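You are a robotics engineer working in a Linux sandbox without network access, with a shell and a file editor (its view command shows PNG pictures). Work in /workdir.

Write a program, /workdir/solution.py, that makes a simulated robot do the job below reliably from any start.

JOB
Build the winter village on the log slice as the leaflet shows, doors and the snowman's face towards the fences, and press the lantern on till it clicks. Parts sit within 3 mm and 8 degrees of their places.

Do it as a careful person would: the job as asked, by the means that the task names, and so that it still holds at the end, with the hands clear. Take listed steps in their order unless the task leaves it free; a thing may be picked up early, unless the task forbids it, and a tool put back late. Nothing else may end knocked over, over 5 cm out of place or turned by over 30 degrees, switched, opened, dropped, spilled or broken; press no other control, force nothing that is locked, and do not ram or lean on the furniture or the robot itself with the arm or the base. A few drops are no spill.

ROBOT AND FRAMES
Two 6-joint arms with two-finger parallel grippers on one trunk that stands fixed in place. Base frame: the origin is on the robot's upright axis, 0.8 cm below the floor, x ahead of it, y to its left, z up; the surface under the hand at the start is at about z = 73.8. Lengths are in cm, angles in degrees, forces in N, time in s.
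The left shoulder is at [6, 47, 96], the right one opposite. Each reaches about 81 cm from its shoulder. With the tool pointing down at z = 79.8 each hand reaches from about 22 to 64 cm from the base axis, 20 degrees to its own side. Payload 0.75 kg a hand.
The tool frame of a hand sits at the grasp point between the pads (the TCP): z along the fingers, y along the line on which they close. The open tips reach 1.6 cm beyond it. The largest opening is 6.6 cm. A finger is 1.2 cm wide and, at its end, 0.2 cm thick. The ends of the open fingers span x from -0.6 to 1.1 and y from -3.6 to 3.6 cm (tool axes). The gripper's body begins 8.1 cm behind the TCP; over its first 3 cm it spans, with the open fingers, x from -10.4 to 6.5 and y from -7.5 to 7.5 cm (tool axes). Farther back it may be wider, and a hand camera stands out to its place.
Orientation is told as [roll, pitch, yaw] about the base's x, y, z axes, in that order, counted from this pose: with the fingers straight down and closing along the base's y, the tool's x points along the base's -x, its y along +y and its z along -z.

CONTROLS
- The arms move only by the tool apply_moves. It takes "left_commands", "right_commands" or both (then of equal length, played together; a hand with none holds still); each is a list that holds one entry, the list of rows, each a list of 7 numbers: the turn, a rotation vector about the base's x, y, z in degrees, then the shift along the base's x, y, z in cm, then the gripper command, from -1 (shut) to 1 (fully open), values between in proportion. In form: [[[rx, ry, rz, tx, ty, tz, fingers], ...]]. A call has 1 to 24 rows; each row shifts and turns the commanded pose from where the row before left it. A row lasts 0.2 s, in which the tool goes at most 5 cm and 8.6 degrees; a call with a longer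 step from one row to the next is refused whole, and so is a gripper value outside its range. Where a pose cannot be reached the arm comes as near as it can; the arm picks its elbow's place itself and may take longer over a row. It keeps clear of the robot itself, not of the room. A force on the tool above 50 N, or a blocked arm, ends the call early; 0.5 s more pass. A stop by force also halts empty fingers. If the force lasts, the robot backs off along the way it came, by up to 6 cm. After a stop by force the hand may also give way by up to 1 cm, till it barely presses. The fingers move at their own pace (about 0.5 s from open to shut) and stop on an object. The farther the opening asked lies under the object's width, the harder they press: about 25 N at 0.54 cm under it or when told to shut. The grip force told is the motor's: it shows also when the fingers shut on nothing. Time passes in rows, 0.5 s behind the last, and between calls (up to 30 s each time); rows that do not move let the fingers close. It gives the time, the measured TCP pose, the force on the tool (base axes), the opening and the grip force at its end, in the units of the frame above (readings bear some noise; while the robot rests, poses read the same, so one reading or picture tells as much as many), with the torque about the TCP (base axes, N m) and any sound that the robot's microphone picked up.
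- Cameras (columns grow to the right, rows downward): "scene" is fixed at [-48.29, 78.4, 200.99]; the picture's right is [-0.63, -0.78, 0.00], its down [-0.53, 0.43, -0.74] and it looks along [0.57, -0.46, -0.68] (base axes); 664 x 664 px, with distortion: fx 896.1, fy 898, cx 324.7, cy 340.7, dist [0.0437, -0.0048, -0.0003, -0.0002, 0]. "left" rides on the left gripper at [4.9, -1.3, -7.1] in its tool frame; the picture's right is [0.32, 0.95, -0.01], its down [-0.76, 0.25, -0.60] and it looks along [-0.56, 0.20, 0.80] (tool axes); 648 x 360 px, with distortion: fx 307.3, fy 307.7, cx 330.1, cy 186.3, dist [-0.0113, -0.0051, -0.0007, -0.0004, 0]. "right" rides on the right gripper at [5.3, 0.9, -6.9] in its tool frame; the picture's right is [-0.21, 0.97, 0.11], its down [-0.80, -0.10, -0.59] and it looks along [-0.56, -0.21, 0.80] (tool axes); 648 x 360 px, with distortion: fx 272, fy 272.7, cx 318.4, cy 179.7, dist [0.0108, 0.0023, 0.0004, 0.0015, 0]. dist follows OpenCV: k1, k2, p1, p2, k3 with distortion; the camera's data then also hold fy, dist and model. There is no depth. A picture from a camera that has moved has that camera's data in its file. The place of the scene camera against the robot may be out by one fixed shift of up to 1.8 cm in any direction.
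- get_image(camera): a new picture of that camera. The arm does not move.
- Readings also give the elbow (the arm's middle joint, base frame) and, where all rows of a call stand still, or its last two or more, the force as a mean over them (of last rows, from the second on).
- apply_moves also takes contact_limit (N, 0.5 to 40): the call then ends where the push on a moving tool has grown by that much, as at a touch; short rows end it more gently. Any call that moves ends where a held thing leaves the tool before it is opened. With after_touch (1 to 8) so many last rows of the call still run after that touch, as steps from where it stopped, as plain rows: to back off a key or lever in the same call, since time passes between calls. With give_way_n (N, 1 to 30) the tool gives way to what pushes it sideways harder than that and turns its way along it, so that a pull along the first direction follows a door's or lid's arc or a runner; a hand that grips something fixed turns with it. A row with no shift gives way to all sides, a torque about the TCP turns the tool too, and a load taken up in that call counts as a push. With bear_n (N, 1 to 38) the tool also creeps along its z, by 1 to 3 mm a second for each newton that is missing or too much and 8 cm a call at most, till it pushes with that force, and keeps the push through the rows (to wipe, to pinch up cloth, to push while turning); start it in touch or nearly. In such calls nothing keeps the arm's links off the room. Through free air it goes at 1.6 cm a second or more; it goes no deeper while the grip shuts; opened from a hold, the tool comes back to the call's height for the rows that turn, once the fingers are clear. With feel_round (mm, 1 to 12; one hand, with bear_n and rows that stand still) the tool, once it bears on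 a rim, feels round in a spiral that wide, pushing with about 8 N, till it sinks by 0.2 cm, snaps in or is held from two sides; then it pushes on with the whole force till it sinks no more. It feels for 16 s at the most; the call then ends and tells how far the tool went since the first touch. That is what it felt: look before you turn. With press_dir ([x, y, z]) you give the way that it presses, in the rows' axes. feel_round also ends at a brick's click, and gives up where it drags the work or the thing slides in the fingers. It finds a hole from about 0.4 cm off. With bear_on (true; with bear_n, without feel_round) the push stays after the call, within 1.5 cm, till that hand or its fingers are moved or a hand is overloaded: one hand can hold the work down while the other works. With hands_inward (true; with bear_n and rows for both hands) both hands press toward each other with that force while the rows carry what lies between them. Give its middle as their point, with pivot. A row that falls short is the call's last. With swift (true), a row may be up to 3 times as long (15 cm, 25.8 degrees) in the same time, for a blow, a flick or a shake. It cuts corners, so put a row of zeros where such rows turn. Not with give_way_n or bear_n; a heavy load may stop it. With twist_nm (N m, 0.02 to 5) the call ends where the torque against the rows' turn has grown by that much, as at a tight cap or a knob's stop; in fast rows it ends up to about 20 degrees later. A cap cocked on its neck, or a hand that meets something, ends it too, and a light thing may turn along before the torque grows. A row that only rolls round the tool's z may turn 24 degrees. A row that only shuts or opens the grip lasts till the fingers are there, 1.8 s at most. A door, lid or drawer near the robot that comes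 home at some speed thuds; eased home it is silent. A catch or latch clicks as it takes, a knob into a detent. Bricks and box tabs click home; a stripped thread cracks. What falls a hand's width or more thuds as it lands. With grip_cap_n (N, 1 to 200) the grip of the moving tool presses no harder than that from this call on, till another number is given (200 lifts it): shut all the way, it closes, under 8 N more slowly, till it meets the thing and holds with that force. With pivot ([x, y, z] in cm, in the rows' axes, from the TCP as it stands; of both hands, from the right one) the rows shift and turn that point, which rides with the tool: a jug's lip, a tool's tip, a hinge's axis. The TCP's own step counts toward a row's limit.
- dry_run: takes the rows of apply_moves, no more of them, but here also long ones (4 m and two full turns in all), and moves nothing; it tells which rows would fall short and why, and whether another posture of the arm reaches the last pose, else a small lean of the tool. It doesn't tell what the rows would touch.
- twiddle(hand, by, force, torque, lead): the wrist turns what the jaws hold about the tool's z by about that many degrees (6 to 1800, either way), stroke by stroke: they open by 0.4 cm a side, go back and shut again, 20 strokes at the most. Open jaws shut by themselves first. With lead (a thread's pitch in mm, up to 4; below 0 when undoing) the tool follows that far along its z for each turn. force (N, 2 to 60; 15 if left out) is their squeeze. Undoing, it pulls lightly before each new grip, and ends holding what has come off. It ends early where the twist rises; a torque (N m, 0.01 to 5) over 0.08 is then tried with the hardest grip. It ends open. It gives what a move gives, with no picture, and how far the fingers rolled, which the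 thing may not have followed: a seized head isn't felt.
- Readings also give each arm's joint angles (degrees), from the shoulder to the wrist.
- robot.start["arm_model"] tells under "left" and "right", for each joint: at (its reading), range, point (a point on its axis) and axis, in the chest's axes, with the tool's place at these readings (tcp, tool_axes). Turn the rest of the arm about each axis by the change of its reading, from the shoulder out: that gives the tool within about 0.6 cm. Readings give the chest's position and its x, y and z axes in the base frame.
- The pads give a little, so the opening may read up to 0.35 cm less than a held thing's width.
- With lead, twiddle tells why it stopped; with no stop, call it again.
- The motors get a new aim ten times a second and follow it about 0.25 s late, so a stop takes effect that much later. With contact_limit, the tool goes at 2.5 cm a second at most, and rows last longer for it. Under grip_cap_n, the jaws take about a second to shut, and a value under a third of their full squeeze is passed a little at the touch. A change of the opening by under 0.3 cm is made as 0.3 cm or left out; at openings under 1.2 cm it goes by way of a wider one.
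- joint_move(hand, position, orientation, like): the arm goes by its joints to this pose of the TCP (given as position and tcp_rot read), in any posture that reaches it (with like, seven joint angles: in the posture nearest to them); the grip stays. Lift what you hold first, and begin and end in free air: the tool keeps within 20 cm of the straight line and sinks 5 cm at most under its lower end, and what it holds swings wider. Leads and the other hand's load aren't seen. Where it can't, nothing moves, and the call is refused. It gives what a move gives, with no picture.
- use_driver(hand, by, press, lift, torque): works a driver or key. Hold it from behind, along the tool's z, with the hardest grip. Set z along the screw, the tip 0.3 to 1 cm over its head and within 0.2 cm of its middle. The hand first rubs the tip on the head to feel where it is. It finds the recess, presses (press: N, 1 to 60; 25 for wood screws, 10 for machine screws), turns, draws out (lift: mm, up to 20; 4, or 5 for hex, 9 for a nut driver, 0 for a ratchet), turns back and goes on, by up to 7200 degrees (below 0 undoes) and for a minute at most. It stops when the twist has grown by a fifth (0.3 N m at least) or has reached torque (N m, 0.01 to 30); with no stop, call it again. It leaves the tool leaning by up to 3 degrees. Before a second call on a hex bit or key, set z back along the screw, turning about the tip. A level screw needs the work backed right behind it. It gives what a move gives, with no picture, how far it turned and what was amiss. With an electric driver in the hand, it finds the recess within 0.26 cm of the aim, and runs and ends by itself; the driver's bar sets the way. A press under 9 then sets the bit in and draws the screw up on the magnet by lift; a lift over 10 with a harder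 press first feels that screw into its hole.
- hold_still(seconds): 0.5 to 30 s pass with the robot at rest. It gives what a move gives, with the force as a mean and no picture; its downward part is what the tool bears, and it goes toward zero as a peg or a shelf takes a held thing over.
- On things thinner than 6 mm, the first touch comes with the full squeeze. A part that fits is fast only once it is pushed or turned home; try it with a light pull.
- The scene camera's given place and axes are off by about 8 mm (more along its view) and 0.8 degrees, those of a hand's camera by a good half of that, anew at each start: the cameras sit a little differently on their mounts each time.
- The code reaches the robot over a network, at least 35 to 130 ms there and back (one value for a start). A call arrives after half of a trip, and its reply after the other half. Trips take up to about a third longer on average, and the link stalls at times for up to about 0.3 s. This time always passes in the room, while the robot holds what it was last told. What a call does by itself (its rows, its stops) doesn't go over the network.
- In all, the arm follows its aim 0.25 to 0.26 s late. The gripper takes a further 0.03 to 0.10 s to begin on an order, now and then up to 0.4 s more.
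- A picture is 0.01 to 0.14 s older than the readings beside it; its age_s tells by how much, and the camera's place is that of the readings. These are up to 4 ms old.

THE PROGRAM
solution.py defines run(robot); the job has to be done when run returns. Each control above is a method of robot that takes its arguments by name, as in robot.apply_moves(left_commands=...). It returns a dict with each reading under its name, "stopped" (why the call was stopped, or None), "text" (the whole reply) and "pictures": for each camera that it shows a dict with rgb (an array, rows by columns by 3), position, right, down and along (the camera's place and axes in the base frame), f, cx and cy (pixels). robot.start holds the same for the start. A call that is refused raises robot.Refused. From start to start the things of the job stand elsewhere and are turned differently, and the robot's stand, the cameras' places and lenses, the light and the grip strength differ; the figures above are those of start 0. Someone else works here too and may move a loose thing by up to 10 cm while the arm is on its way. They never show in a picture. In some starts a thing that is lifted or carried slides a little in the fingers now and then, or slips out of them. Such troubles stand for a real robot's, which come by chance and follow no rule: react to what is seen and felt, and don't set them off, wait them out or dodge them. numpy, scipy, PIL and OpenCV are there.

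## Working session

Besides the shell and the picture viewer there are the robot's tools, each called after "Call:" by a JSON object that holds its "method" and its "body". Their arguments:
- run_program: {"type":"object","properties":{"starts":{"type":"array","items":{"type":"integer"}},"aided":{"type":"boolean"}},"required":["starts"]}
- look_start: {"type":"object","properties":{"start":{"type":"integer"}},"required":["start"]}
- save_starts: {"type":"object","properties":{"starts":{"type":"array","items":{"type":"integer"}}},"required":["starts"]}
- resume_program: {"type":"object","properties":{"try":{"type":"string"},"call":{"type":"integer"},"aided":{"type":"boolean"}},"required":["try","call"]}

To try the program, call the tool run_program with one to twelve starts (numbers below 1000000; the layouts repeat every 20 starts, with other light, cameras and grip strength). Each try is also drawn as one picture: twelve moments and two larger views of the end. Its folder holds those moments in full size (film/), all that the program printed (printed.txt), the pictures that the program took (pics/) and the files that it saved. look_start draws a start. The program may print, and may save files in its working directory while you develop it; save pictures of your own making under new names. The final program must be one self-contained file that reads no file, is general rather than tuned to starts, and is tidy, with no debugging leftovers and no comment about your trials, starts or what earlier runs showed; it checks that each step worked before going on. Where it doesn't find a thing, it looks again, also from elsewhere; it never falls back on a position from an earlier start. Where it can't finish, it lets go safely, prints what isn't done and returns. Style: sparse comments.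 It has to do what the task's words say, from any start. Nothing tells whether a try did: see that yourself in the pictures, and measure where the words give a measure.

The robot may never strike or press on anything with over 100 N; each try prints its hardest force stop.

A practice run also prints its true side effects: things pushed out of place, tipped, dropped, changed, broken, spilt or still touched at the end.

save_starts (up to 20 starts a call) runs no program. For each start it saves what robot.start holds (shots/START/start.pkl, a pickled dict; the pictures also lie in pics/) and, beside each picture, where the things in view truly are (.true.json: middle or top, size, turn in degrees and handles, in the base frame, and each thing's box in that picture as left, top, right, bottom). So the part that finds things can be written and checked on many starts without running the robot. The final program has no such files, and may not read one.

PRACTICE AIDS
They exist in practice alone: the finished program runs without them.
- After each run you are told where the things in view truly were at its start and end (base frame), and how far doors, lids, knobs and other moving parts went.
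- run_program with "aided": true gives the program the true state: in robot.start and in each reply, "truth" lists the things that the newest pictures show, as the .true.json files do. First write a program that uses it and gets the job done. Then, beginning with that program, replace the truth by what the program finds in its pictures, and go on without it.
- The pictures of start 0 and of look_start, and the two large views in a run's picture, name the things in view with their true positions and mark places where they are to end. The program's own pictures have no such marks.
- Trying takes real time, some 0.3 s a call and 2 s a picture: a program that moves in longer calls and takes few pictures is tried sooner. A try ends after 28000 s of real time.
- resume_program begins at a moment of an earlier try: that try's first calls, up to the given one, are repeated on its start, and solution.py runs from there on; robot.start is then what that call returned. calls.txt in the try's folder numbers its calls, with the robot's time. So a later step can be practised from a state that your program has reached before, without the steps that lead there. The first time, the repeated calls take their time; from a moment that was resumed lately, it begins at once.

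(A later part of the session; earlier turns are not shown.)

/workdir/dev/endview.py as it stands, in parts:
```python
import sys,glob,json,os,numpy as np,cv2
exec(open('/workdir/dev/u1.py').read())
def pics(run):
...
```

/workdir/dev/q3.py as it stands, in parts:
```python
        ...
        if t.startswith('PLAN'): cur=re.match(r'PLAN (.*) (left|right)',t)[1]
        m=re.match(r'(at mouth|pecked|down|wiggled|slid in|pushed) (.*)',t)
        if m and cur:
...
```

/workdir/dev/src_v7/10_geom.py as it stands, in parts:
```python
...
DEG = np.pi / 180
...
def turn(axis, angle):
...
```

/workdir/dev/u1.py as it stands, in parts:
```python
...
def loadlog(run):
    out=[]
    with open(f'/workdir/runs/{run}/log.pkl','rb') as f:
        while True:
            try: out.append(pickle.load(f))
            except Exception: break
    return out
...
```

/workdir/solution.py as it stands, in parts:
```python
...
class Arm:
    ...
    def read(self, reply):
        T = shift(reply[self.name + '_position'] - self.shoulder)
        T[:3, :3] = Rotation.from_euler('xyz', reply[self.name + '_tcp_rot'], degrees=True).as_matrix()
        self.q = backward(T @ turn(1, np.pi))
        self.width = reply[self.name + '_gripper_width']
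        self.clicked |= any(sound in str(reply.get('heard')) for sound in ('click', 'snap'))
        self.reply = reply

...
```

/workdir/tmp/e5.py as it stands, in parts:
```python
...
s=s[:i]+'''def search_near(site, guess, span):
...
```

View /workdir/tmp/a.jpg

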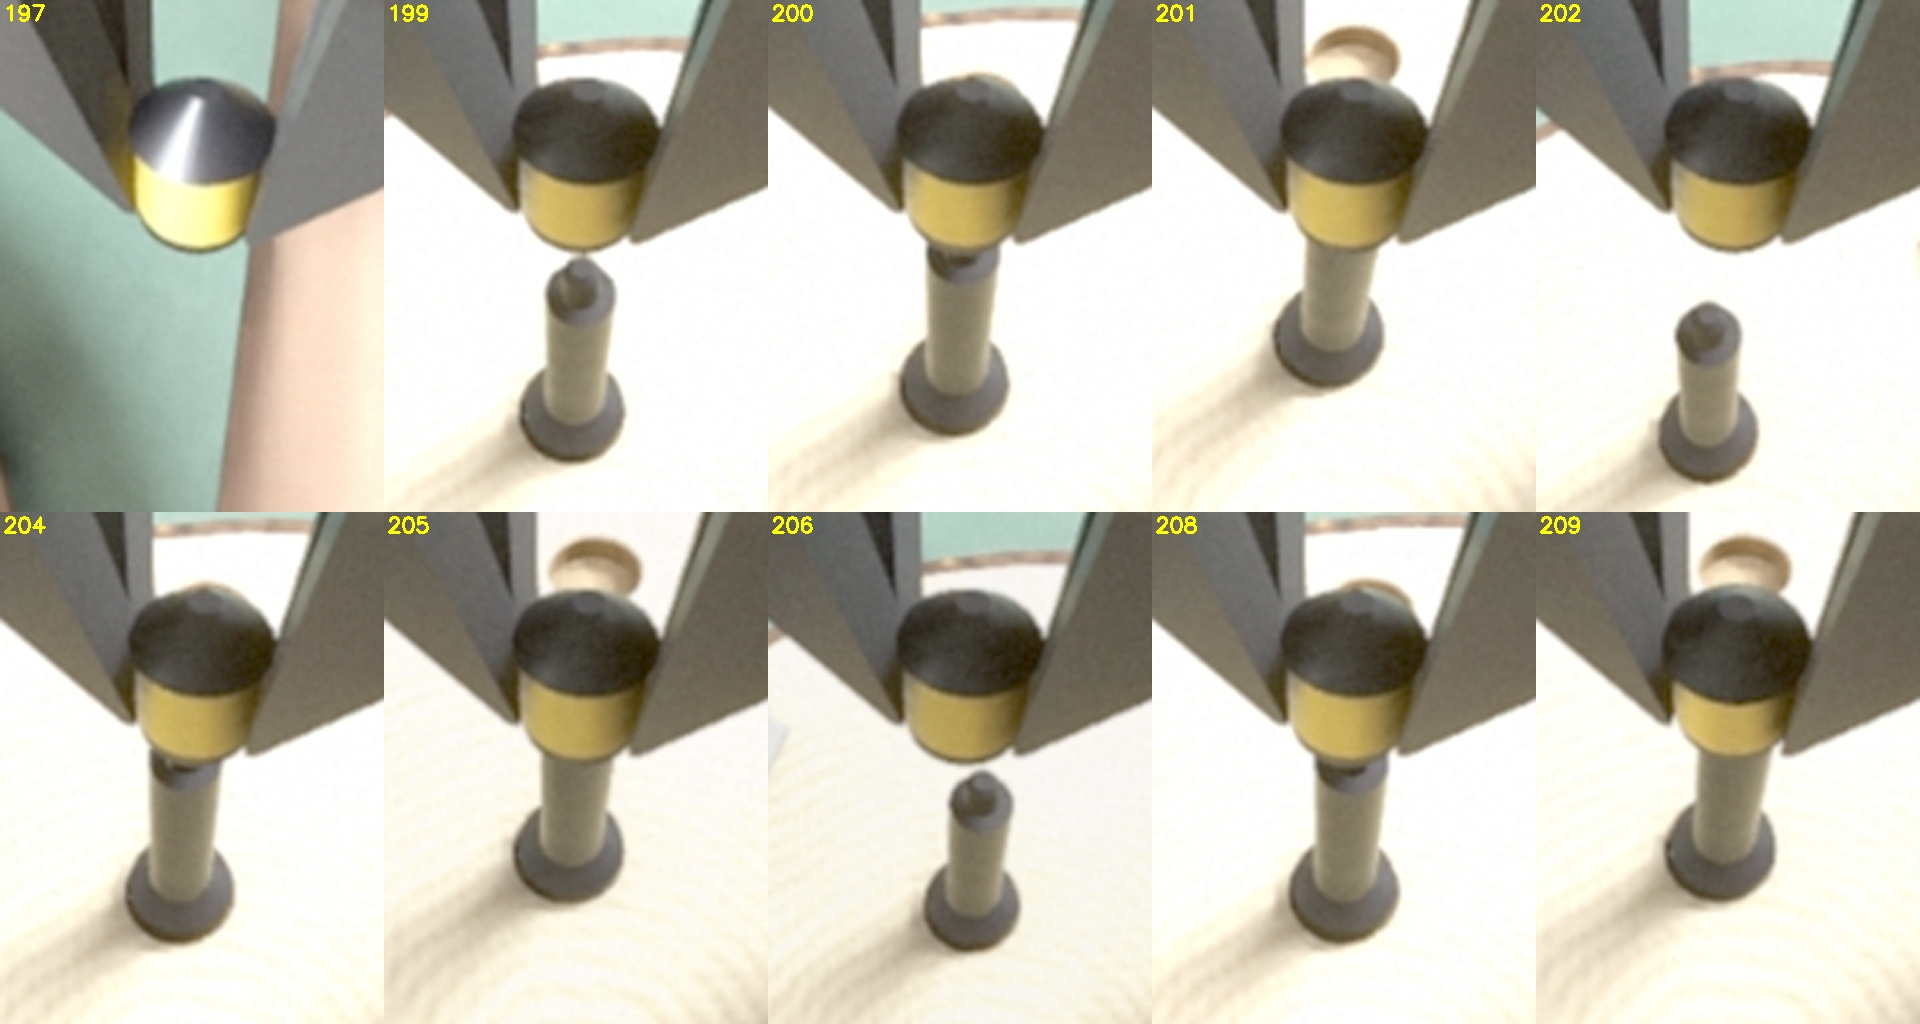

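```bash
cd /workdir && cat dev/src/*.py dev/rec.py > solution.py; cat dev/replay.py | head -60; sed -n 50,90p dev/u1.py | cut -c1-220
```

```text
"""python3 dev/replay.py RUN: replays the run's own solution.py on its log and dumps snapshots (snaps.pkl)."""
import sys, pickle, numpy as np, os, inspect
run=sys.argv[1]; os.chdir(f'/workdir/runs/{run}')
src=open('solution.py').read().split('import pickle as _pickle')[0]
G={'__name__':'sol','note':lambda *a:None}; exec(compile(src,'solution.py','exec'),G)
f=open('log.pkl','rb'); out=open('snaps.pkl','wb')
class Refused(Exception): pass
class Rb:
    Refused=Refused; n=0
    def __init__(s): s.start=pickle.load(f)[2]
    def __getattr__(s,name):
        def call(**k):
            nm,kk,o=pickle.load(f); Rb.n+=1; assert nm==name,(Rb.n,nm,name); Rb.last=o
            if isinstance(o,str): raise Refused(o)
            return o
        return call
SITE=[]
_init=G['Site'].__init__
def init(s,r): SITE.append(s); _init(s,r)
G['Site'].__init__=init
_look=G['Arm'].look
def look(a):
    v=_look(a); s=SITE[0]; st=inspect.stack(0)
    part=next((fr.frame.f_locals['part'] for fr in st if fr.function=='assemble' and 'part' in fr.frame.f_locals),None)
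    pickle.dump(dict(n=Rb.n,arm=a.name,where=[fr.function for fr in st[1:-2]],view={k:getattr(v,k) for k in('focal','middle','rgb','frame','clear','pose','q','width','tool')},
        hold=a.hold,load=a.load and s.parts.index(a.load) if a.load in s.parts else None,part=s.parts.index(part) if part in s.parts else None,slice=s.slice,mat=s.mat,parts=[(p.name,p.pose) for p in s.parts],truth=Rb.last.get('truth'),
        cal=(a.errors,a.fitted_mount,a.given_mount,a.strain,a.shoulder)),out)
    return v
G['Arm'].look=look
try: G['run'](Rb())
except EOFError: pass
pickle.dump({a.name:a.tables.get(None) for a in SITE[0].arms},open('tables.pkl','wb'))
print(run,Rb.n)
def loadviews(run):
    S,V=pickle.load(open(f'runs/{run}/views.pkl','rb')); V=[asview(d) for d in V]; s=int(run.split('start')[1])
    r=R(); r.start=pickle.load(open(f'shots/{s%20}/start.pkl','rb')); site=Site.__new__(Site); site.arms=[Arm(r,n) for n in('left','right')]; site.slice=S; site.parts=[]
    for v in V: v.arm=site.arms[v.arm=='right']
    site.views=V; site.mat=find_mat(V[::2],S); colour_code(site,V)
    tr=truth_of(s); lg=tr[0]; G=S@inverse(shift([*lg['centre'][:2],lg['foot_top_z'][1]])@turn(2,lg['yaw']*DEG))
    parts=[(NAMES[t['name']],G@shift([*t['centre'][:2],t['foot_top_z'][0]])@turn(2,t['yaw']*DEG)@shift([0,.36*('head' in t['name']),0])) for t in tr if t['name'] in NAMES]
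    return site,parts,V
class FakeArm: pass
def loadsnaps(run):
    S=loadall(f'runs/{run}/snaps.pkl'); tb=pickle.load(open(f'runs/{run}/tables.pkl','rb')); arms={}
    for n in tb: a=arms[n]=FakeArm(); a.name=n; a.tables={None:tb[n]}; a.load=None
    for s in S: s['A']=arms[s['arm']]
    return {s['n']:s for s in S}
def snapview(s):
    if 'v' not in s:
        v=s['v']=asview(s['view']); v.clear=s['view']['clear']; v.arm=s['A']; v.encode(s['slice'],s['mat']); v.tables=v.arm.tables
    return s['v']
def snapsite(s):
    site=Site.__new__(Site); site.slice,site.mat=s['slice'],s['mat']; site.parts=[Part(*p) for p in s['parts']]; site.places=leaflet(); site.arms=[]; return site
def sub(f,a,b):
    f=glob.glob('/workdir/dev/src/'+f+'*')[0]; s=open(f).read(); assert s.count(a)==1,(f,a,s.count(a)); open(f,'w').write(s.replace(a,b))
def topview(site,k=5,tag=''):
    im=np.full((85*k,130*k,3),255,np.uint8); P=lambda p:np.int32(np.c_[(65-p[:,1])*k,(85-p[:,0])*k])
    for h,c in [(h,(0,150,0)) for h in site.ground()[1:]]+[(np.concatenate(p.hulls()),(200,0,0)) for p in site.parts]: cv2.polylines(im,[cv2.convexHull(P(h))],True,c)
    for p in site.parts: cv2.putText(im,p.name.split()[-1][:4],tuple(P(p.middle[None])[0].tolist()),0,.38,(0,0,0))
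    for q in P(carried(site.slice,SLICE_POINTS)): cv2.circle(im,tuple(q.tolist()),0,(0,0,0))
    for a in site.arms:
        c=tuple(P(a.shoulder[None])[0].tolist()); cv2.circle(im,c,4,(0,0,255)); cv2.circle(im,c,60*k,(150,150,255))
    cv2.putText(im,str(tag),(5,20),0,.7,(0,0,0))
    return im
def showsnaps(run,ns,size=300,zoom=1.3,cols=4,S=None,draw=True):
    S=S or loadsnaps(run); keys=sorted(S); ims=[]
    for n in ns:
        s=S[n]; nx=S[keys[min(keys.index(n)+1,len(keys)-1)]]; v=snapview(s)
        if s['load'] is not None: p=Part(s['parts'][s['load']][0],v.tool@s['hold'])
        elif s['part'] is not None: p=Part(*s['parts'][s['part']])
        else: p=None
        im=overlay(v,p.shape,p.pose,size,zoom,draw) if p else cv2.resize(v.rgb[::-1,::-1][:,144:504],(size,size))
        im=np.ascontiguousarray(im); cv2.putText(im,str(n),(3,14),0,.5,(255,255,0)); ims.append(im)
    mont(ims,cols); return S
```

Call:
{"method": "run_program", "body": {"starts": [169,107,155,152], "aided": true}}

```text
start 169: the program ran to its end; ended at 1223 s after 765 calls; force stops 0; side effects: none; picture: runs/023_start169/film.png
truly, at the start (base frame, cm): log slice middle [45.7, 16.0, 75.1], turned -68.0 degrees; white church middle [53.3, 40.3, 76.5], turned -123.0 degrees; white tower middle [27.9, 46.7, 78.5], turned 57.0 degrees; red cottage middle [61.2, -1.0, 76.2], turned -159.0 degrees; blue church roof middle [43.6, 43.8, 75.4], turned -89.0 degrees; brown cottage roof middle [53.3, -4.9, 75.4], turned -6.0 degrees; blue spire middle [49.4, 55.2, 76.4], turned 71.0 degrees; tall green fir middle [35.8, 50.0, 78.3], turned -153.0 degrees; tall green fir middle [63.4, -13.4, 78.3], turned -107.0 degrees; small teal spruce middle [58.7, -11.4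, 77.3], turned 129.0 degrees; small teal spruce middle [41.1, 51.0, 77.3], turned -11.0 degrees; snowman body middle [47.9, -17.4, 76.3], turned 71.0 degrees; snowman head middle [45.0, -7.4, 75.5], turned -109.0 degrees; top hat middle [40.3, -15.8, 74.8], turned 76.0 degrees; lamp post middle [36.2, 41.3, 76.4], turned 77.0 degrees; short picket fence middle [29.2, 38.4, 76.0], turned -141.0 degrees
truly, at the end (base frame, cm): log slice middle [42.2, 16.1, 75.1], turned -75.0 degrees; white church middle [48.1, 17.3, 78.1], turned -75.0 degrees; white tower middle [46.9, 21.5, 80.1], turned -74.0 degrees; red cottage middle [45.5, 6.1, 77.8], turned -75.0 degrees; blue church roof middle [48.1, 17.3, 81.4], turned 106.0 degrees; brown cottage roof middle [45.5, 6.1, 80.8], turned 106.0 degrees; blue spire middle [46.9, 21.5, 86.4], turned -81.0 degrees; tall green fir middle [43.3, 27.3, 79.9], turned -49.0 degrees; tall green fir middle [51.2, 10.5, 79.9], turned -14.0 degrees; small teal spruce middle [38.9, 4.6, 78.9], turned 154.0 degrees; small teal spruce middle [36.1, 27.1, 78.9], turned 103.0 degrees; snowman body middle [41.4, 12.3, 77.9], turned -125.0 degrees; snowman head middle [41.0, 12.2, 81.0], turned -74.0 degrees; top hat middle [41.4, 12.3, 82.8], turned 7.0 degrees; lamp post middle [39.5, 20.1, 78.8], turned -33.0 degrees; short picket fence middle [33.0, 18.8, 77.6], turned -75.0 degrees

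start 107: the program ran to its end; ended at 1340 s after 778 calls; force stops 0; side effects: none; picture: runs/023_start107/film.png
truly, at the start (base frame, cm): log slice middle [49.9, 12.6, 75.1], turned -105.0 degrees; white church middle [63.0, 35.2, 76.4], turned 131.0 degrees; white tower middle [63.0, 45.5, 78.5], turned 14.0 degrees; red cottage middle [63.5, -6.0, 76.1], turned 45.0 degrees; blue church roof middle [53.5, 36.9, 75.4], turned 23.0 degrees; brown cottage roof middle [52.7, -10.7, 75.4], turned 9.0 degrees; blue spire middle [37.3, 45.7, 76.4], turned -76.0 degrees; tall green fir middle [47.0, 48.3, 78.2], turned 155.0 degrees; tall green fir middle [61.7, -17.5, 78.2], turned -13.0 degrees; small teal spruce middle [54.4, 48.7, 77.2], turned 165.0 degrees; small teal spruce middle [56.1, -18.3, 77.2], turned -76.0 degrees; snowman body middle [45.6, -20.6, 76.2], turned -44.0 degrees; snowman head middle [45.1, -10.5, 75.4], turned -143.0 degrees; top hat middle [35.8, -19.5, 74.8], turned -81.0 degrees; lamp post middle [46.0, 39.5, 76.4], turned -46.0 degrees; short picket fence middle [38.4, 34.6, 76.0], turned -178.0 degrees
truly, at the end (base frame, cm): log slice middle [46.5, 12.7, 75.1], turned -111.0 degrees; white church middle [51.9, 10.2, 78.0], turned -111.0 degrees; white tower middle [53.5, 14.3, 80.1], turned -111.0 degrees; red cottage middle [43.2, 2.8, 77.7], turned -111.0 degrees; blue church roof middle [51.9, 10.2, 81.4], turned 69.0 degrees; brown cottage roof middle [43.2, 2.8, 80.8], turned 69.0 degrees; blue spire middle [53.6, 14.3, 86.4], turned 118.0 degrees; tall green fir middle [54.0, 21.1, 79.8], turned -160.0 degrees; tall green fir middle [50.4, 2.9, 79.8], turned 67.0 degrees; small teal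 spruce middle [48.1, 25.2, 78.8], turned -1.0 degrees; small teal spruce middle [37.0, 5.5, 78.8], turned -73.0 degrees; snowman body middle [43.5, 10.1, 77.8], turned -147.0 degrees; snowman head middle [43.2, 10.3, 80.9], turned -112.0 degrees; top hat middle [43.6, 10.2, 82.7], turned 18.0 degrees; lamp post middle [46.7, 17.5, 78.8], turned -45.0 degrees; short picket fence middle [40.6, 20.3, 77.6], turned -111.0 degrees

start 155: the program ran to its end; ended at 1316 s after 785 calls; force stops 0; side effects: none; picture: runs/023_start155/film.png
truly, at the start (base frame, cm): log slice middle [47.6, -3.7, 75.8], turned -81.0 degrees; white church middle [60.2, 17.4, 77.1], turned 112.0 degrees; white tower middle [46.2, -38.3, 79.2], turned 91.0 degrees; red cottage middle [53.0, -28.2, 76.8], turned 133.0 degrees; blue church roof middle [51.4, 18.8, 76.1], turned -20.0 degrees; brown cottage roof middle [45.9, -28.3, 76.1], turned 107.0 degrees; blue spire middle [53.5, 24.9, 77.1], turned 163.0 degrees; tall green fir middle [48.5, 27.7, 79.0], turned -60.0 degrees; tall green fir middle [51.3, -40.2, 79.0], turned 168.0 degrees; small teal spruce middle [63.3, 26.4, 78.0], turned 64.0 degrees; small teal spruce middle [38.1, 30.8, 78.0], turned 30.0 degrees; snowman body middle [36.0, -38.7, 76.9], turned 25.0 degrees; snowman head middle [38.1, -30.9, 76.1], turned 74.0 degrees; top hat middle [30.0, -35.0, 75.5], turned 129.0 degrees; lamp post middle [45.5, 19.4, 77.1], turned 71.0 degrees; short picket fence middle [36.8, 16.4, 76.7], turned -70.0 degrees
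truly, at the end (base frame, cm): log slice middle [43.9, -4.2, 75.8], turned -87.0 degrees; white church middle [50.0, -4.3, 78.7], turned -87.0 degrees; white tower middle [49.8, 0.0, 80.8], turned -87.0 degrees; red cottage middle [45.0, -14.7, 78.4], turned -87.0 degrees; blue church roof middle [50.0, -4.3, 82.1], turned 93.0 degrees; brown cottage roof middle [45.0, -14.7, 81.5], turned 93.0 degrees; blue spire middle [49.8, 0.0, 87.1], turned 31.0 degrees; tall green fir middle [47.4, 6.4, 80.6], turned 6.0 degrees; tall green fir middle [51.5, -11.7, 80.6], turned 88.0 degrees; small teal spruce middle [40.3, 7.8, 79.6], turned 150.0 degrees; snowman body middle [42.3, -7.8, 78.5], turned -80.0 degrees; snowman head middle [41.9, -7.9, 81.7], turned -87.0 degrees; top hat middle [42.3, -7.8, 83.5], turned 148.0 degrees; lamp post middle [42.2, 0.2, 79.5], turned -1.0 degrees; short picket fence middle [35.5, 0.3, 78.3], turned 93.0 degrees; yellow lantern middle [42.2, 0.2, 83.2], turned -84.0 degrees

start 152: the program ran to its end; ended at 1311 s after 797 calls; force stops 0; side effects: none; picture: runs/023_start152/film.png
truly, at the start (base frame, cm): log slice middle [45.0, 4.4, 75.7], turned -86.0 degrees; white church middle [59.2, 23.6, 77.1], turned 105.0 degrees; white tower middle [40.6, -32.0, 79.1], turned -107.0 degrees; red cottage middle [52.1, -18.5, 76.8], turned 3.0 degrees; blue church roof middle [50.0, 25.9, 76.0], turned -134.0 degrees; brown cottage roof middle [43.9, -17.6, 76.0], turned 61.0 degrees; blue spire middle [53.9, 35.3, 77.0], turned -37.0 degrees; tall green fir middle [46.2, 36.4, 78.9], turned 160.0 degrees; tall green fir middle [51.0, -30.1, 78.9], turned -27.0 degrees; small teal spruce middle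 [36.8, 37.5, 77.9], turned -104.0 degrees; small teal spruce middle [59.5, 38.2, 77.9], turned 74.0 degrees; snowman body middle [33.8, -26.4, 76.9], turned -85.0 degrees; snowman head middle [35.2, -21.0, 76.1], turned -144.0 degrees; top hat middle [23.9, -27.8, 75.4], turned 99.0 degrees; lamp post middle [43.4, 29.7, 77.0], turned 42.0 degrees; short picket fence middle [37.0, 28.0, 76.6], turned -137.0 degrees
truly, at the end (base frame, cm): log slice middle [45.7, 4.3, 75.7], turned -86.0 degrees; white church middle [51.7, 4.4, 78.7], turned -86.0 degrees; white tower middle [51.4, 8.7, 80.7], turned -86.0 degrees; red cottage middle [47.0, -6.1, 78.4], turned -86.0 degrees; blue church roof middle [51.7, 4.4, 82.0], turned -85.0 degrees; brown cottage roof middle [47.0, -6.1, 81.4], turned -86.0 degrees; blue spire middle [51.4, 8.7, 87.0], turned -120.0 degrees; tall green fir middle [48.9, 15.1, 80.5], turned -132.0 degrees; tall green fir middle [53.5, -3.0, 80.5], turned 128.0 degrees; small teal spruce middle [40.2, -6.3, 79.5], turned -15.0 degrees; small teal spruce middle [41.8, 16.2, 79.5], turned 126.0 degrees; snowman body middle [44.1, 0.7, 78.5], turned 56.0 degrees; snowman head middle [43.8, 0.7, 81.6], turned -85.0 degrees; top hat middle [44.1, 0.7, 83.4], turned -12.0 degrees; lamp post middle [43.9, 8.7, 79.4], turned -78.0 degrees; short picket fence middle [37.1, 8.7, 78.2], turned -86.0 degrees
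```

```bash
cd /workdir && cp dev/final_v2.py solution.py; cat > dev/q22.py <<'E'
import glob,re,sys
name=sys.argv[1]
for f in sorted(glob.glob('runs/01[6-9]_*/notes.txt')+glob.glob('runs/02*/notes.txt')):
    L=open(f).read().split('\n'); on=False; out=[]
    for l in L:
        if 'PLAN' in l:
            on=f'PLAN {name} ' in l
            if on: out.append('[%s lean%s]'%('L' if 'left' in l else 'R',l.split('lean')[1].split()[0][:-3]))
        if not on: continue
        v=re.findall(r'\[([^\]]*)\]',l)
        fl=lambda s:[float(x) for x in s.split()]
        if 'at mouth' in l: out.append('|')
        if ' down ' in l: a=fl(v[0]); out.append('d%.1f(%.1f)'%(a[2],(a[0]**2+a[1]**2)**.5))
        if 'wiggled' in l: a=fl(v[0]); out.append('w%.1f(%.1f)'%(a[2]+float(sys.argv[2]),(a[0]**2+a[1]**2)**.5))
        if 'SLID' in l: out.append('S')
        if 'click' in l and 'SAYS' in l: out.append('CLICK')
        if 'RESULT' in l: out.append('R')
        if f'sits {name}' in l: a=fl(v[0]); out.append('sits%.1f'%a[2] if abs(a[2])<5 else 'FELL')
    print(f[5:8]+f[14:-10],' '.join(out))
E
python3 dev/q22.py lantern 5.9
```

```text
01660 [R lean25] S S S | d-1.3(2.7) R sits-0.0
01661 [R lean20] S | | | d-0.4(1.3) R sits0.7
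01662 [L lean5] | | d-0.5(0.3) R sits0.6
01663 [L lean0] S S | d3.5(3.1) w1.4(7.6) | d3.3(2.7) w-3.8(1.9) R sits0.0
01665 [L lean10] | d-1.8(1.0) S R
01667 [L lean-5] S | d-1.1(0.5) R sits0.2
01669 [L lean5] | d-0.7(0.7) R sits0.7
01670 [L lean10] S | d3.1(2.8) w1.9(4.2) | d2.8(1.7) w1.5(5.0) S | d2.4(1.6) w0.7(3.6) | d2.1(3.2) w1.0(4.4) | d2.3(0.0) w1.1(3.6) | d2.3(3.8) w0.8(5.6) | d2.2(4.0) w0.7(7.1) | d2.0(1.7) w1.0(3.8) R FELL [L lean-5] S | d-1.3(1.3) S R sits0.4
01671 [L lean0] S | d3.5(2.5) w1.9(4.8) | d-2.3(1.7) R sits0.2
01673 [R lean10] S | d-1.7(0.3) S R
01674 [R lean40] | d-0.9(0.9) R sits0.2
01676 [L lean10] S | d5.1(3.4) w3.2(6.3) S | d3.8(5.3) w2.8(7.4) | d4.2(1.8) w2.5(4.7) | d4.2(2.9) w2.6(5.2) | d3.7(4.5) w2.5(5.2) | d4.0(5.7) w2.6(6.4) | d4.0(4.8) w2.4(6.7) | d3.9(1.7) w2.3(5.0) R FELL [L lean-5] S S | d-0.5(0.7) S R sits0.7
01764 [R lean40] | d-0.1(1.3) R sits1.0
01766 [R lean15] | d-1.4(2.4) R sits0.6
01768 
01772 [L lean10] | d0.3(1.2) R sits0.7
01775 [R lean10] | d-1.1(2.0) R sits0.5
01777 [L lean0] S | d4.3(3.1) w-1.9(3.6) R sits0.5
01778 [L lean15] | | d-0.6(1.5) R sits0.3
01779 [R lean35] | d0.8(0.4) R sits0.3
01781 [R lean20] | d0.2(0.6) R sits0.2
01787 [L lean0] S | d-1.6(0.6) R sits0.1
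01789 [L lean5] S | d-0.5(1.1) R sits0.7
01794 [R lean40] S | d2.3(1.2) w1.2(3.7) | d2.9(0.8) w-3.6(0.4) S R sits0.5
018100 [R lean25] | d-0.3(1.3) R sits0.3
018101 [R lean30] | d-0.7(1.9) R sits0.1
018102 [L lean5] | d-0.6(0.3) R sits0.4
018103 [L lean0] S | d3.6(1.6) w2.1(4.0) | d3.6(1.6) w1.9(4.0) | d-2.4(1.4) R sits0.1
018104 [R lean40] | | d-0.7(1.5) R sits0.4
018105 [L lean10] | d-0.9(1.6) R sits0.3
018106 [R lean15] | d-0.4(1.1) R sits0.5
018107 [L lean10] S | d3.5(2.4) w1.8(5.3) | d3.2(2.7) w2.0(5.1) | d3.5(1.4) w2.0(3.7) | d3.4(3.4) w2.1(4.8) | d3.5(2.7) w1.8(3.7) R FELL [L lean-5] [L lean-5] [L lean-5]
018108 [R lean15] | d-1.4(0.6) R sits0.3
018109 [L lean5] | d-0.3(1.2) R sits1.2
018110 [L lean10] | d-0.2(0.7) R sits0.4
018112 [L lean10] | d-0.5(0.2) R sits0.3
019111 [L lean0] | d-0.6(1.4) R sits0.7
019113 [R lean10] | d-2.0(0.3) R sits0.6
019114 
019115 [R lean15] | | d-1.5(0.8) S R sits0.8
019116 [L lean0] | d-0.7(0.8) R sits0.2
019117 [L lean0] | d-0.6(1.6) R sits0.2
019118 [L lean10] | d-0.0(0.8) R sits0.5
019119 [R lean35] | d0.1(0.4) R sits0.3
019121 [R lean20] | d-1.1(2.8) R sits0.1
019123 [L lean0] | d-0.0(0.8) R sits0.7
019127 [L lean0] S | d-1.2(0.1) R sits0.8
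019129 [L lean5] | d-0.8(2.0) R sits0.9
020130 [L lean10] | d-1.1(0.4) R sits0.1
020131 [L lean0] | d-0.4(2.3) R sits0.6
020132 [L lean10] | d-1.2(0.7) R sits1.1
020133 [R lean10] | | | d-1.3(1.0) R sits0.6
020134 [R lean40] S | | | d-0.4(0.5) R sits0.1
020135 [R lean10] | d-0.5(1.0) R sits0.2
020138 [L lean10] | d-1.1(0.6) R sits0.7
020139 [R lean35] | | d-1.7(0.5) R sits0.2
020141 [R lean20] | d-0.5(2.6) R sits0.7
020146 [R lean15] | d-0.6(0.6) R sits0.5
020147 [L lean0] S | d-0.2(1.0) R sits0.4
020149 
023107 [L lean-5] | d-0.3(1.7) R sits0.9
023152 [L lean10] | d-0.8(2.2) R sits0.4
023155 [R lean10] | d-1.2(1.2) R sits0.4
023169 [L lean5] | d-1.0(1.6) S R sits0.7
```

```bash
cd /workdir && for p in "hat:5.9" "snowman head:7" "spire:7" "brown roof:7" "blue roof:7"; do n="${p%%:*}"; echo "== $n"; python3 dev/q22.py "$n" ${p##*:} > tmp/o.txt; grep " w\|FELL\|\].*\[" tmp/o.txt | cut -c1-230; python3 - <<'E'
import re,numpy as np
d=[float(m) for l in open('/workdir/tmp/o.txt') for m in re.findall(r'd(-?[\d.]+)\([\d.]+\) (?:S )?R sits',l)]
print('plain successes',len(d),np.percentile(d,[0,10,50,90,100]).round(1))
E
done
```

```text
== hat
01661 [R lean5] FELL [R lean5] | | d-1.7(0.4) R sits-0.6
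01665 [R lean20] S | d1.6(0.8) w5.0(3.7) S | d-1.3(1.0) R sits-1.4
01670 [R lean15] S | d2.2(2.5) w-0.5(4.7) R sits-1.2
01764 [R lean20] S | d2.8(3.3) w2.9(3.8) S | d-0.0(1.2) R sits-1.1
018102 [R lean25] S | d3.6(0.9) w-0.9(1.6) R sits-0.8
018108 [R lean25] FELL [R lean-5] | d-1.9(1.3) R sits-1.0
019116 [R lean30] FELL [R lean30] | d-1.0(0.4) R sits-0.9
019119 [R lean15] | d3.6(0.2) w-0.9(0.7) R sits-1.0
019127 [R lean30] | d2.8(3.1) w1.1(4.2) R sits-0.6
020138 [R lean20] | d1.5(2.1) w-0.3(2.5) R sits-1.1
020146 [R lean0] | d1.5(3.4) w1.5(4.0) R sits-0.6
023107 [R lean30] FELL [R lean30] | d-0.8(1.1) R sits-0.9
plain successes 55 [-2.4 -1.8 -0.9  0.2  0.8]
== snowman head
019121 [R lean0] FELL [R lean5] | d-2.3(0.4) R sits-0.9
020147 [R lean0] FELL [L lean25] | | | d-0.7(0.7) R sits-0.9
023169 [L lean30] | | d1.5(3.0) w0.2(3.5) R sits-0.8
plain successes 60 [-2.3 -1.1 -0.6  0.   0.7]
== spire
01662 [R lean0] FELL [L lean15] | d-1.0(1.0) S R sits-0.9
01663 [R lean0] FELL [R lean0] S FELL [L lean15] S | d-0.1(1.4) R sits-0.9
01766 [L lean20] FELL [L lean20] | d-0.3(0.3) R sits-0.8
01772 [L lean-5] S | d2.4(1.1) w0.6(1.2) R sits-1.6
01781 [R lean15] FELL [L lean10] S | d-0.6(1.1) R sits-1.3
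01794 [L lean20] S | d1.8(0.8) w-0.5(1.9) R sits-1.3
018101 [R lean20] FELL [L lean10] S | d0.3(0.9) R sits-1.1
018102 [R lean0] FELL [L lean15] | d0.5(2.4) R sits-0.7
018103 [R lean0] FELL [L lean15] | d-0.9(0.9) R sits-0.6
019113 [L lean-5] FELL [L lean15] | d-0.9(0.5) R sits-0.1
019117 [L lean-5] S | d1.4(1.1) w1.5(2.4) R sits-0.6
019123 [R lean5] FELL [R lean10] FELL [L lean15] | d-1.3(0.6) R sits-0.3
019129 [L lean0] | d1.7(2.4) w1.1(2.7) R sits-0.9
020135 [L lean25] FELL [L lean25] | d-0.5(1.4) R sits-1.0
020139 [L lean15] FELL [L lean15] | d-0.4(1.5) R sits-0.7
020141 [R lean40] FELL [R lean15] FELL [L lean5] | d-1.1(0.8) R sits-1.7
020146 [L lean20] | d1.4(0.9) w0.0(1.9) R sits-1.3
plain successes 56 [-1.4 -1.  -0.4  0.5  1. ]
== brown roof
01669 [R lean20] FELL [L lean15] | d-0.0(2.9) R sits-0.5
01674 [R lean10] FELL [R lean20] | d-0.3(1.1) R sits0.1
01789 [R lean20] FELL [L lean15] | d-0.6(0.5) R sits0.1
01794 [R lean10] FELL [R lean15] | S | | d0.6(3.4) R sits-0.3
018101 [R lean10] | d1.3(3.1) w1.4(3.9) R sits-0.2
018109 [R lean20] S FELL [L lean15] FELL [L lean20] | d-0.2(0.8) R sits0.2
019114 [R lean10] FELL [R lean20] | d0.2(2.8) R sits-0.1
019129 [R lean20] FELL [L lean15] | d-0.2(0.1) R sits0.3
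020134 [R lean10] FELL [R lean20] S | d0.9(3.4) R sits-0.0
020147 [R lean15] | d2.3(3.0) w-0.4(4.6) R sits0.0
020149 [R lean25] FELL [L lean-5] [L lean-5]
023169 [R lean20] FELL [L lean15] | d0.2(1.4) R sits-0.1
plain successes 60 [-1.8 -0.7 -0.2  0.4  0.9]
== blue roof
01660 [L lean-15] FELL [L lean-15] | d0.7(0.6) R sits-0.3
01665 [L lean0] FELL [L lean-15] | d0.4(1.4) R sits-0.2
01674 [L lean0] FELL [L lean30] | d0.7(3.0) R sits0.2
01764 [L lean0] FELL [L lean0] FELL [L lean45] | d0.3(1.3) R sits-0.5
01766 [L lean-25] | w5.9(1.2) | d-0.0(0.5) R sits0.2
01775 [L lean10] FELL [R lean15] | d0.8(1.8) R sits-0.1
01787 [L lean-10] | | d1.5(2.7) w-0.2(2.4) R sits-0.5
01794 [L lean0] FELL [L lean30] S | S | w21.1(3.8) R sits0.6
018100 [L lean-15] FELL [L lean-15] | d1.1(0.5) R sits-0.6
018101 [L lean0] FELL [L lean-15] S | d-0.2(1.6) R sits-0.5
018104 [L lean0] FELL [L lean45] | d0.8(1.9) R sits0.2
018107 [L lean-5] | d1.4(2.7) w1.5(4.1) R sits-0.5
018108 [L lean10] FELL [R lean0] | d-0.2(1.4) R sits-0.0
019115 [L lean0] FELL [R lean35] | d-0.0(2.3) R sits-0.1
020134 [L lean0] FELL [L lean-25] | d0.6(0.9) R sits-0.9
020135 [L lean-10] FELL [R lean15] | | d0.1(0.8) R sits-0.0
020146 [L lean30] S | d1.3(1.4) w0.2(0.7) R sits0.1
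020147 [L lean0] R FELL [L lean-15] FELL [L lean-15] | d0.3(0.5) R sits-0.3
023152 [L lean-15] | d1.5(1.8) w0.0(2.4) R sits-0.4
023155 [L lean0] FELL [R lean30] | | d-0.1(1.7) R sits0.1
plain successes 56 [-1.1 -0.4  0.1  0.8  1.2]
```

```bash
cd /workdir && for r in 016_start70 016_start76 018_start103 018_start107 019_start127 020_start147 020_start134 023_start169; do echo $r; awk '/PLAN/{on=/PLAN lantern/; if(on)k++} on&&k==1' runs/$r/notes.txt | grep "hold met\|SLID\|gripped\|at mouth" | head -7 | cut -c16-150; done; python3 - <<'E'
exec(open('/workdir/dev/u1.py').read())
import re
for r in ['023_start169','023_start107','023_start152','023_start155']:
    L=loadlog(r); on=False
    for l in open(f'runs/{r}/notes.txt'):
        if 'PLAN' in l: on='PLAN lantern' in l
        if on and re.search('at mouth|pecked|down',l):
            n=int(l.split()[0]); 
            for k in ([n-1,n] if 'mouth' in l else [n]):
                t={x['name']:x for x in L[k][2].get('truth',[])}
                if 'yellow lantern' in t and 'lamp post' in t: print(r,k,L[k][0],(np.subtract(t['yellow lantern']['centre'],t['lamp post']['centre'])-[0,0,3.78+.59])@turn(2,t['log slice']['yaw']*DEG)[:3,:3]*10,l[16:80].strip())
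E
```

```text
016_start70
   gripped 1.56 miss [-0.49 -0.44 -1.81]
    hold met 0.72 slid 0.72 w 1.56 [ 0.3  -0.02 -0.07 -0.25  0.12  0.12] [ 0.41 -0.07 -0.11 -1.22  0.1   2.  ]
    hold met 0.85 slid 0.85 w 1.56 [ 0.11  0.42 -0.01  0.04  0.46  0.07] [-0.3   0.31  0.04 -0.12  0.12  0.34]
    hold met 0.87 slid 0.84 w 1.56 [ 0.11  0.36 -0.04  0.05  0.47  0.06] [-0.25  0.27  0.07  0.01  0.11  0.1 ]
    hold met 0.61 slid 0.80 w 1.56 [ 0.1   0.5  -0.05  0.07  0.45  0.07] [-0.33 -2.74  0.06 -2.86  0.31  2.92]
   SLID
   at mouth [ 0.54 -2.53  1.82] [ 1.69 -0.    2.33] way [0.58 0.82] [-0.46  0.21 -0.11]
016_start76
   gripped 1.49 miss [ 1.01 -1.86  2.03]
    hold met 0.11 slid 0.73 w 1.49 [-0.15  0.09  0.04 -0.27 -0.58 -0.04] [ 1.44 -0.13 -0.24 -2.37  0.6  -1.12]
   SLID
    hold met 0.72 slid 0.75 w 1.49 [-0.13  0.08  0.06  0.1   0.1  -0.08] [-0.97 -0.34  0.12  0.24  0.3  -0.52]
    hold met 0.72 slid 0.73 w 1.49 [-0.1   0.16  0.04  0.13  0.09 -0.09] [-0.73  0.15  0.03  0.64  0.18 -0.83]
    hold met 0.68 slid 0.69 w 1.49 [-0.3  -0.17  0.11 -0.04  0.19 -0.05] [-0.08 -0.41  0.   -0.36  0.01  0.3 ]
   at mouth [ 0.31 -0.52  6.02] [ 0.31 -0.52  6.02] way [0.01 1.  ] [-0.64  0.25  0.12]
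018_start103
   gripped 1.53 miss [-1.92  1.33 -0.52]
    hold met 0.67 slid 0.69 w 1.53 [-0.55  0.87 -0.09 -0.1   0.59 -0.1 ] [-1.13 -1.01  0.   -0.89  0.33  0.85]
    hold met 0.67 slid 0.79 w 1.53 [-0.32 -0.45 -0.02 -0.71  0.57  0.06] [-0.96 -0.28 -0.02 -1.07  0.38  1.8 ]
   SLID
    hold met 0.90 slid 0.90 w 1.53 [-0.08  0.21  0.01  0.1  -0.01 -0.05] [-0.06  0.11  0.08  0.03  0.    0.  ]
    hold met 0.89 slid 0.89 w 1.53 [-0.07  0.3   0.    0.12 -0.07 -0.08] [-0.05  0.04  0.01  0.07 -0.   -0.11]
   at mouth [-0.96  0.31  5.83] [-0.96  0.31  5.83] way [0.04 1.  ] [-0.02 -0.08  0.13]
018_start107
   gripped 1.47 miss [-0.53 -0.97  2.42]
    hold met 0.70 slid 0.63 w 1.47 [ 0.69 -0.1  -0.19 -0.23  0.1   0.28] [-0.28 -0.94  0.12 -1.38  0.49  1.98]
    hold met 0.72 slid 0.70 w 1.47 [ 0.16  0.71 -0.01  0.21  0.37  0.19] [-0.44  0.26  0.13 -0.18  0.16  0.42]
    hold met 0.68 slid 0.69 w 1.47 [0.15 0.52 0.01 0.14 0.31 0.17] [ 0.38 -0.18 -0.07 -0.5  -0.11  0.74]
    hold met 0.54 slid 0.64 w 1.47 [ 0.25 -0.99 -0.08 -0.5   0.21  0.22] [-0.33 -0.53  0.09 -1.26  0.35  2.02]
   SLID
   at mouth [ 1.74 -1.47  3.35] [1.07 0.6  3.42] way [-0.25  0.97] [-0.1   0.03 -0.37]
019_start127
   gripped 1.50 miss [ 0.45 -1.62  2.92]
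    hold met 0.66 slid 0.67 w 1.50 [-0.3  -1.27  0.   -0.89  0.35 -0.03] [-0.97 -1.72 -0.04  1.04 -0.3  -3.14]
    hold met 0.86 slid 0.51 w 1.50 [ 0.14  0.62  0.01 -0.14  0.17  0.03] [-0.41 -4.17 -0.03  0.71 -0.77 -4.37]
    hold met 0.62 slid 0.70 w 1.50 [-0.31 -0.06 -0.02 -0.37  0.5  -0.01] [ 0.23 -1.54  0.03 -1.53  0.09  1.68]
   SLID
    hold met 0.84 slid 0.44 w 1.50 [-0.22  0.04 -0.02 -0.04  0.07  0.1 ] [ -0.78 -19.85  -0.31  -3.82  -0.04   5.56]
   at mouth [-0.21 -1.12  2.85] [-0.21 -1.12  2.85] way [-0.23  0.97] [ 0.01 -0.18 -0.22]
020_start147
   gripped 1.48 miss [ 0.15 -1.95  1.31]
    hold met 0.76 slid 0.51 w 1.48 [-0.43 -1.17  0.03 -0.55  0.89 -0.1 ] [ -0.32 -14.02  -0.1   -1.82   0.55   1.63]
    hold met 0.89 slid 0.54 w 1.48 [ 0.12  0.36 -0.03  0.02  0.52 -0.17] [-1.86 -3.66 -0.04  1.87 -0.39 -6.7 ]
    hold met 0.63 slid 0.69 w 1.48 [ 0.35 -0.86  0.04 -0.54  0.42 -0.  ] [-1.44 -1.1   0.01 -0.26  0.76 -0.05]
   SLID
    hold met 0.79 slid 0.63 w 1.48 [-0.25 -0.01 -0.02 -0.08  0.03  0.09] [ -0.39 -10.87  -0.11  -1.76   0.54   2.69]
   at mouth [ 1.07 -0.25  2.27] [ 1.07 -0.25  2.27] way [-0.25  0.97] [-0.24 -0.15 -0.35]
020_start134
   gripped 1.48 miss [-0.5  -1.24 -0.13]
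    hold met 0.31 slid 0.42 w 1.48 [ 0.28  0.53 -0.38 -0.9   0.33 -0.34] [-0.82 -2.45  0.65 -2.12 -0.46  0.1 ]
    hold met 0.29 slid 0.53 w 1.48 [ 0.35  0.71 -0.44 -0.83  0.53 -0.27] [-0.4  -3.23  0.2  -1.98 -0.5  -1.18]
   SLID
    hold met 0.56 slid 0.19 w 1.48 [ 0.16  0.03 -0.19 -0.03 -0.09  0.06] [-0.67  7.29  0.62  1.81 -0.41 -2.99]
    hold met 0.56 slid 0.22 w 1.48 [ 0.18  0.03 -0.19 -0.04 -0.08  0.08] [ 0.19 -2.78 -0.1   2.64  0.13  3.47]
   at mouth [-0.47 -0.15  8.35] [ 1.13 -0.25  1.31] way [-0.96  0.26] [-0.37  0.01 -0.05]
023_start169
   gripped 1.50 miss [ 0.8  -0.15  0.66]
    hold met 0.71 slid 0.62 w 1.50 [ 0.59  0.31 -0.05 -0.47  0.02  0.05] [-0.25 -2.33  0.02 -2.48  0.78  2.76]
    hold met 0.90 slid 0.66 w 1.50 [ 0.19  0.81 -0.04 -0.12  0.36  0.02] [ -1.03 -24.35  -0.23  -3.86  -0.01   3.76]
    hold met 0.80 slid 0.45 w 1.50 [ 0.13  0.93 -0.04 -0.11  0.38  0.03] [ -1.51 -23.59  -0.4   -2.87   0.37   2.79]
    hold met 0.54 slid 0.50 w 1.50 [-0.01  0.41  0.01 -0.31  0.51  0.01] [ 0.43 -3.42 -0.03  1.04 -0.67  9.69]
   at mouth [ 0.94 -0.37  5.52] [ 0.94 -0.37  5.52] way [0.4  0.91] [-0.45 -0.   -0.01]
    hold met 0.52 slid 0.66 w 1.50 [-0.3  -0.36  0.04 -0.6   0.72 -0.06] [-0.03 -1.44  0.06 -2.48  0.13  3.18]
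```

```bash
cd /workdir && cat > dev/q23.py <<'E'
import glob,re,sys,numpy as np
for name in ['lantern','hat','snowman head','spire']:
  print('==',name); E=[]
  for f in sorted(glob.glob('runs/01[6-9]_*/notes.txt')+glob.glob('runs/02*/notes.txt')):
    on=False
    for l in open(f):
        if 'PLAN' in l:
            on=f'PLAN {name} ' in l; k=0; dz=0; ev=[]
            if on: lean=np.radians(float(l.split('lean')[1].split()[0])); up=np.array([-np.sin(lean),0,-np.cos(lean)])
        if not on: continue
        v=[np.array(x.split(),float) for x in re.findall(r'\[([-\d. ]*)\]',l)]
        if 'hold met' in l: k+=1; slip=v[1][3:]
        if 'SLID' in l:
            ray=np.array([-.47,0,.88]); W=np.eye(3)-(k>1)*np.outer(up,up); t=-(slip@W@ray)/(ray@W@ray); dz+=t*ray@up; ev.append(('F' if k==1 else k,slip[[0,2]].round(1).tolist()))
        if ' down ' in l:
            d=v[0][2]; on=False
            if ev: print(f[5:8]+f[14:-10],'d %.1f -> %.1f'%(d,d+dz),ev)
E
python3 dev/q23.py
```

```text
== lantern
01660 d -1.3 -> -1.1 [('F', [-2.7, -1.3]), (2, [0.8, 2.6]), (3, [0.2, -0.1])]
01661 d -0.4 -> -0.1 [('F', [-0.2, 0.4])]
01663 d 3.5 -> 5.8 [('F', [0.8, -2.0]), (2, [-2.2, 4.9])]
01667 d -1.1 -> -0.0 [('F', [-0.5, 1.0])]
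01670 d 3.1 -> 7.4 [(4, [-2.9, 2.9])]
01670 d -1.3 -> -2.6 [('F', [0.7, -1.3])]
01671 d 3.5 -> 6.8 [(3, [-1.8, 3.1])]
01673 d -1.7 -> -1.9 [('F', [0.1, -0.2])]
01676 d 5.1 -> 5.2 [('F', [-2.4, -1.1])]
01676 d -0.5 -> 0.3 [('F', [0.6, -1.0]), (3, [-0.9, 0.9])]
01777 d 4.3 -> 5.9 [(3, [-0.9, 1.4])]
01787 d -1.6 -> -1.4 [('F', [-0.2, 0.2])]
01789 d -0.5 -> -0.7 [(3, [0.1, -0.2])]
01794 d 2.3 -> 2.2 [(2, [0.1, -0.2])]
018103 d 3.6 -> 5.6 [(2, [-1.1, 1.8])]
018107 d 3.5 -> 5.6 [(4, [-1.3, 2.0])]
019127 d -1.2 -> 1.7 [(3, [-1.5, 1.7])]
020134 d -0.4 -> -0.1 [(2, [-2.0, -1.2])]
020147 d -0.2 -> 0.3 [(3, [-0.3, -0.0])]
== hat
01660 d -1.9 -> -1.2 [('F', [-0.4, 0.8])]
01665 d 1.6 -> 2.9 [('F', [-1.2, 1.5])]
01667 d -0.6 -> -0.4 [('F', [-0.3, 0.4])]
01670 d 2.2 -> 2.9 [('F', [-0.5, 0.9])]
01671 d -2.4 -> -0.7 [('F', [-0.8, 2.2])]
01673 d 0.1 -> 1.7 [(2, [-0.8, 2.3])]
01674 d -0.7 -> -0.3 [('F', [-0.4, 0.6])]
01764 d 2.8 -> 3.0 [(2, [-0.2, 0.2])]
01766 d -0.3 -> 0.8 [(3, [-0.6, 1.5])]
01772 d -0.9 -> 0.3 [('F', [-0.6, 1.5])]
01777 d -1.4 -> -0.6 [('F', [-0.6, 1.7])]
01789 d -1.1 -> -0.5 [(2, [0.4, 2.8])]
018102 d 3.6 -> 4.4 [('F', [-0.6, 1.0])]
018103 d -0.9 -> -0.8 [('F', [-0.1, 0.1])]
018112 d -1.2 -> -0.9 [('F', [-0.3, 0.3])]
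019118 d -1.8 -> -1.2 [('F', [0.7, 1.4])]
== snowman head
01661 d -0.6 -> -0.9 [('F', [0.2, -0.4])]
01663 d -0.3 -> -0.7 [('F', [0.1, -0.5]), (2, [0.1, -0.2])]
01665 d -0.2 -> -0.6 [(4, [0.2, -0.6])]
01667 d -0.6 -> -0.8 [(3, [0.2, -0.5])]
01669 d -0.2 -> -0.4 [('F', [0.1, -0.4])]
01674 d 0.1 -> -0.2 [(4, [0.2, -0.5])]
01676 d -0.9 -> -0.9 [('F', [-0.1, 0.1])]
01787 d -0.7 -> -0.7 [('F', [-0.2, -0.0])]
== spire
01660 d -0.7 -> -0.1 [('F', [-0.2, 0.6])]
01663 d -0.1 -> -0.5 [('F', [-0.0, -0.5])]
01665 d -1.1 -> -1.9 [('F', [0.3, -0.9])]
01670 d -0.5 -> -0.7 [('F', [0.0, -0.3])]
01671 d 0.2 -> -0.4 [('F', [0.2, -0.7])]
01764 d 0.5 -> 0.5 [('F', [-0.3, -0.2])]
01772 d 2.4 -> 0.8 [('F', [0.5, -1.7])]
01781 d -0.6 -> 0.1 [('F', [0.1, 1.0])]
01794 d 1.8 -> 3.1 [(4, [-0.8, 2.2])]
018101 d 0.3 -> 0.2 [('F', [0.5, 0.1])]
018105 d -0.5 -> -0.8 [('F', [0.2, -0.3])]
018107 d -0.7 -> -1.3 [('F', [0.1, -0.7])]
019117 d 1.4 -> 0.2 [('F', [0.3, -1.3])]
```

```bash
cd /workdir && sed -i "s/for name in \[.*\]:/for name in sys.argv[1:]:/" dev/q23.py && python3 dev/q23.py "snowman body" "lamp post" fir spruce | cut -c1-90 | awk '/==/{print;next} {d=$5-$3; if(d>0.6||d<-0.6)print}'
```

```text
== snowman body
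01660 d 0.4 -> -0.6 [(5, [0.5, -1.5])]
01673 d -1.6 -> -2.9 [('F', [0.1, -0.0]), (5, [0.8, -1.0])]
01766 d -1.1 -> -2.6 [(2, [0.8, -2.2])]
01772 d -0.3 -> -1.5 [('F', [0.3, -1.6])]
018105 d -0.8 -> -1.8 [('F', [2.6, 0.2])]
018106 d -1.1 -> -0.5 [(3, [-0.3, 0.8])]
== lamp post
01667 d -0.5 -> -4.0 [(5, [2.2, -1.4])]
01772 d 4.7 -> 1.7 [(14, [2.0, 0.3])]
018102 d 0.2 -> -2.3 [('F', [0.5, -1.4]), (5, [0.7, -0.8])]
018107 d -1.1 -> -3.2 [(5, [1.3, -0.1])]
018109 d -0.9 -> -5.0 [(5, [2.6, -1.2])]
019116 d -0.4 -> -3.4 [(8, [1.9, -0.2])]
020134 d 1.5 -> -2.0 [(5, [2.3, -0.2])]
== fir
01673 d -0.1 -> -5.4 [(5, [3.3, -1.3])]
01794 d 1.0 -> -2.6 [(4, [2.3, -0.4])]
018101 d 5.3 -> -34.8 [(5, [-2.0, 0.8])]
020134 d -2.2 -> 13.0 [(5, [2.0, 0.3])]
020139 d -6.6 -> -15.2 [(6, [-2.0, 5.4])]
020147 d -5.2 -> 14.7 [(6, [-1.5, 3.9])]
== spruce
01789 d 0.4 -> -0.6 [('F', [-2.9, -3.2])]
020133 d 1.6 -> 3.0 [(6, [-4.1, 0.8])]
```

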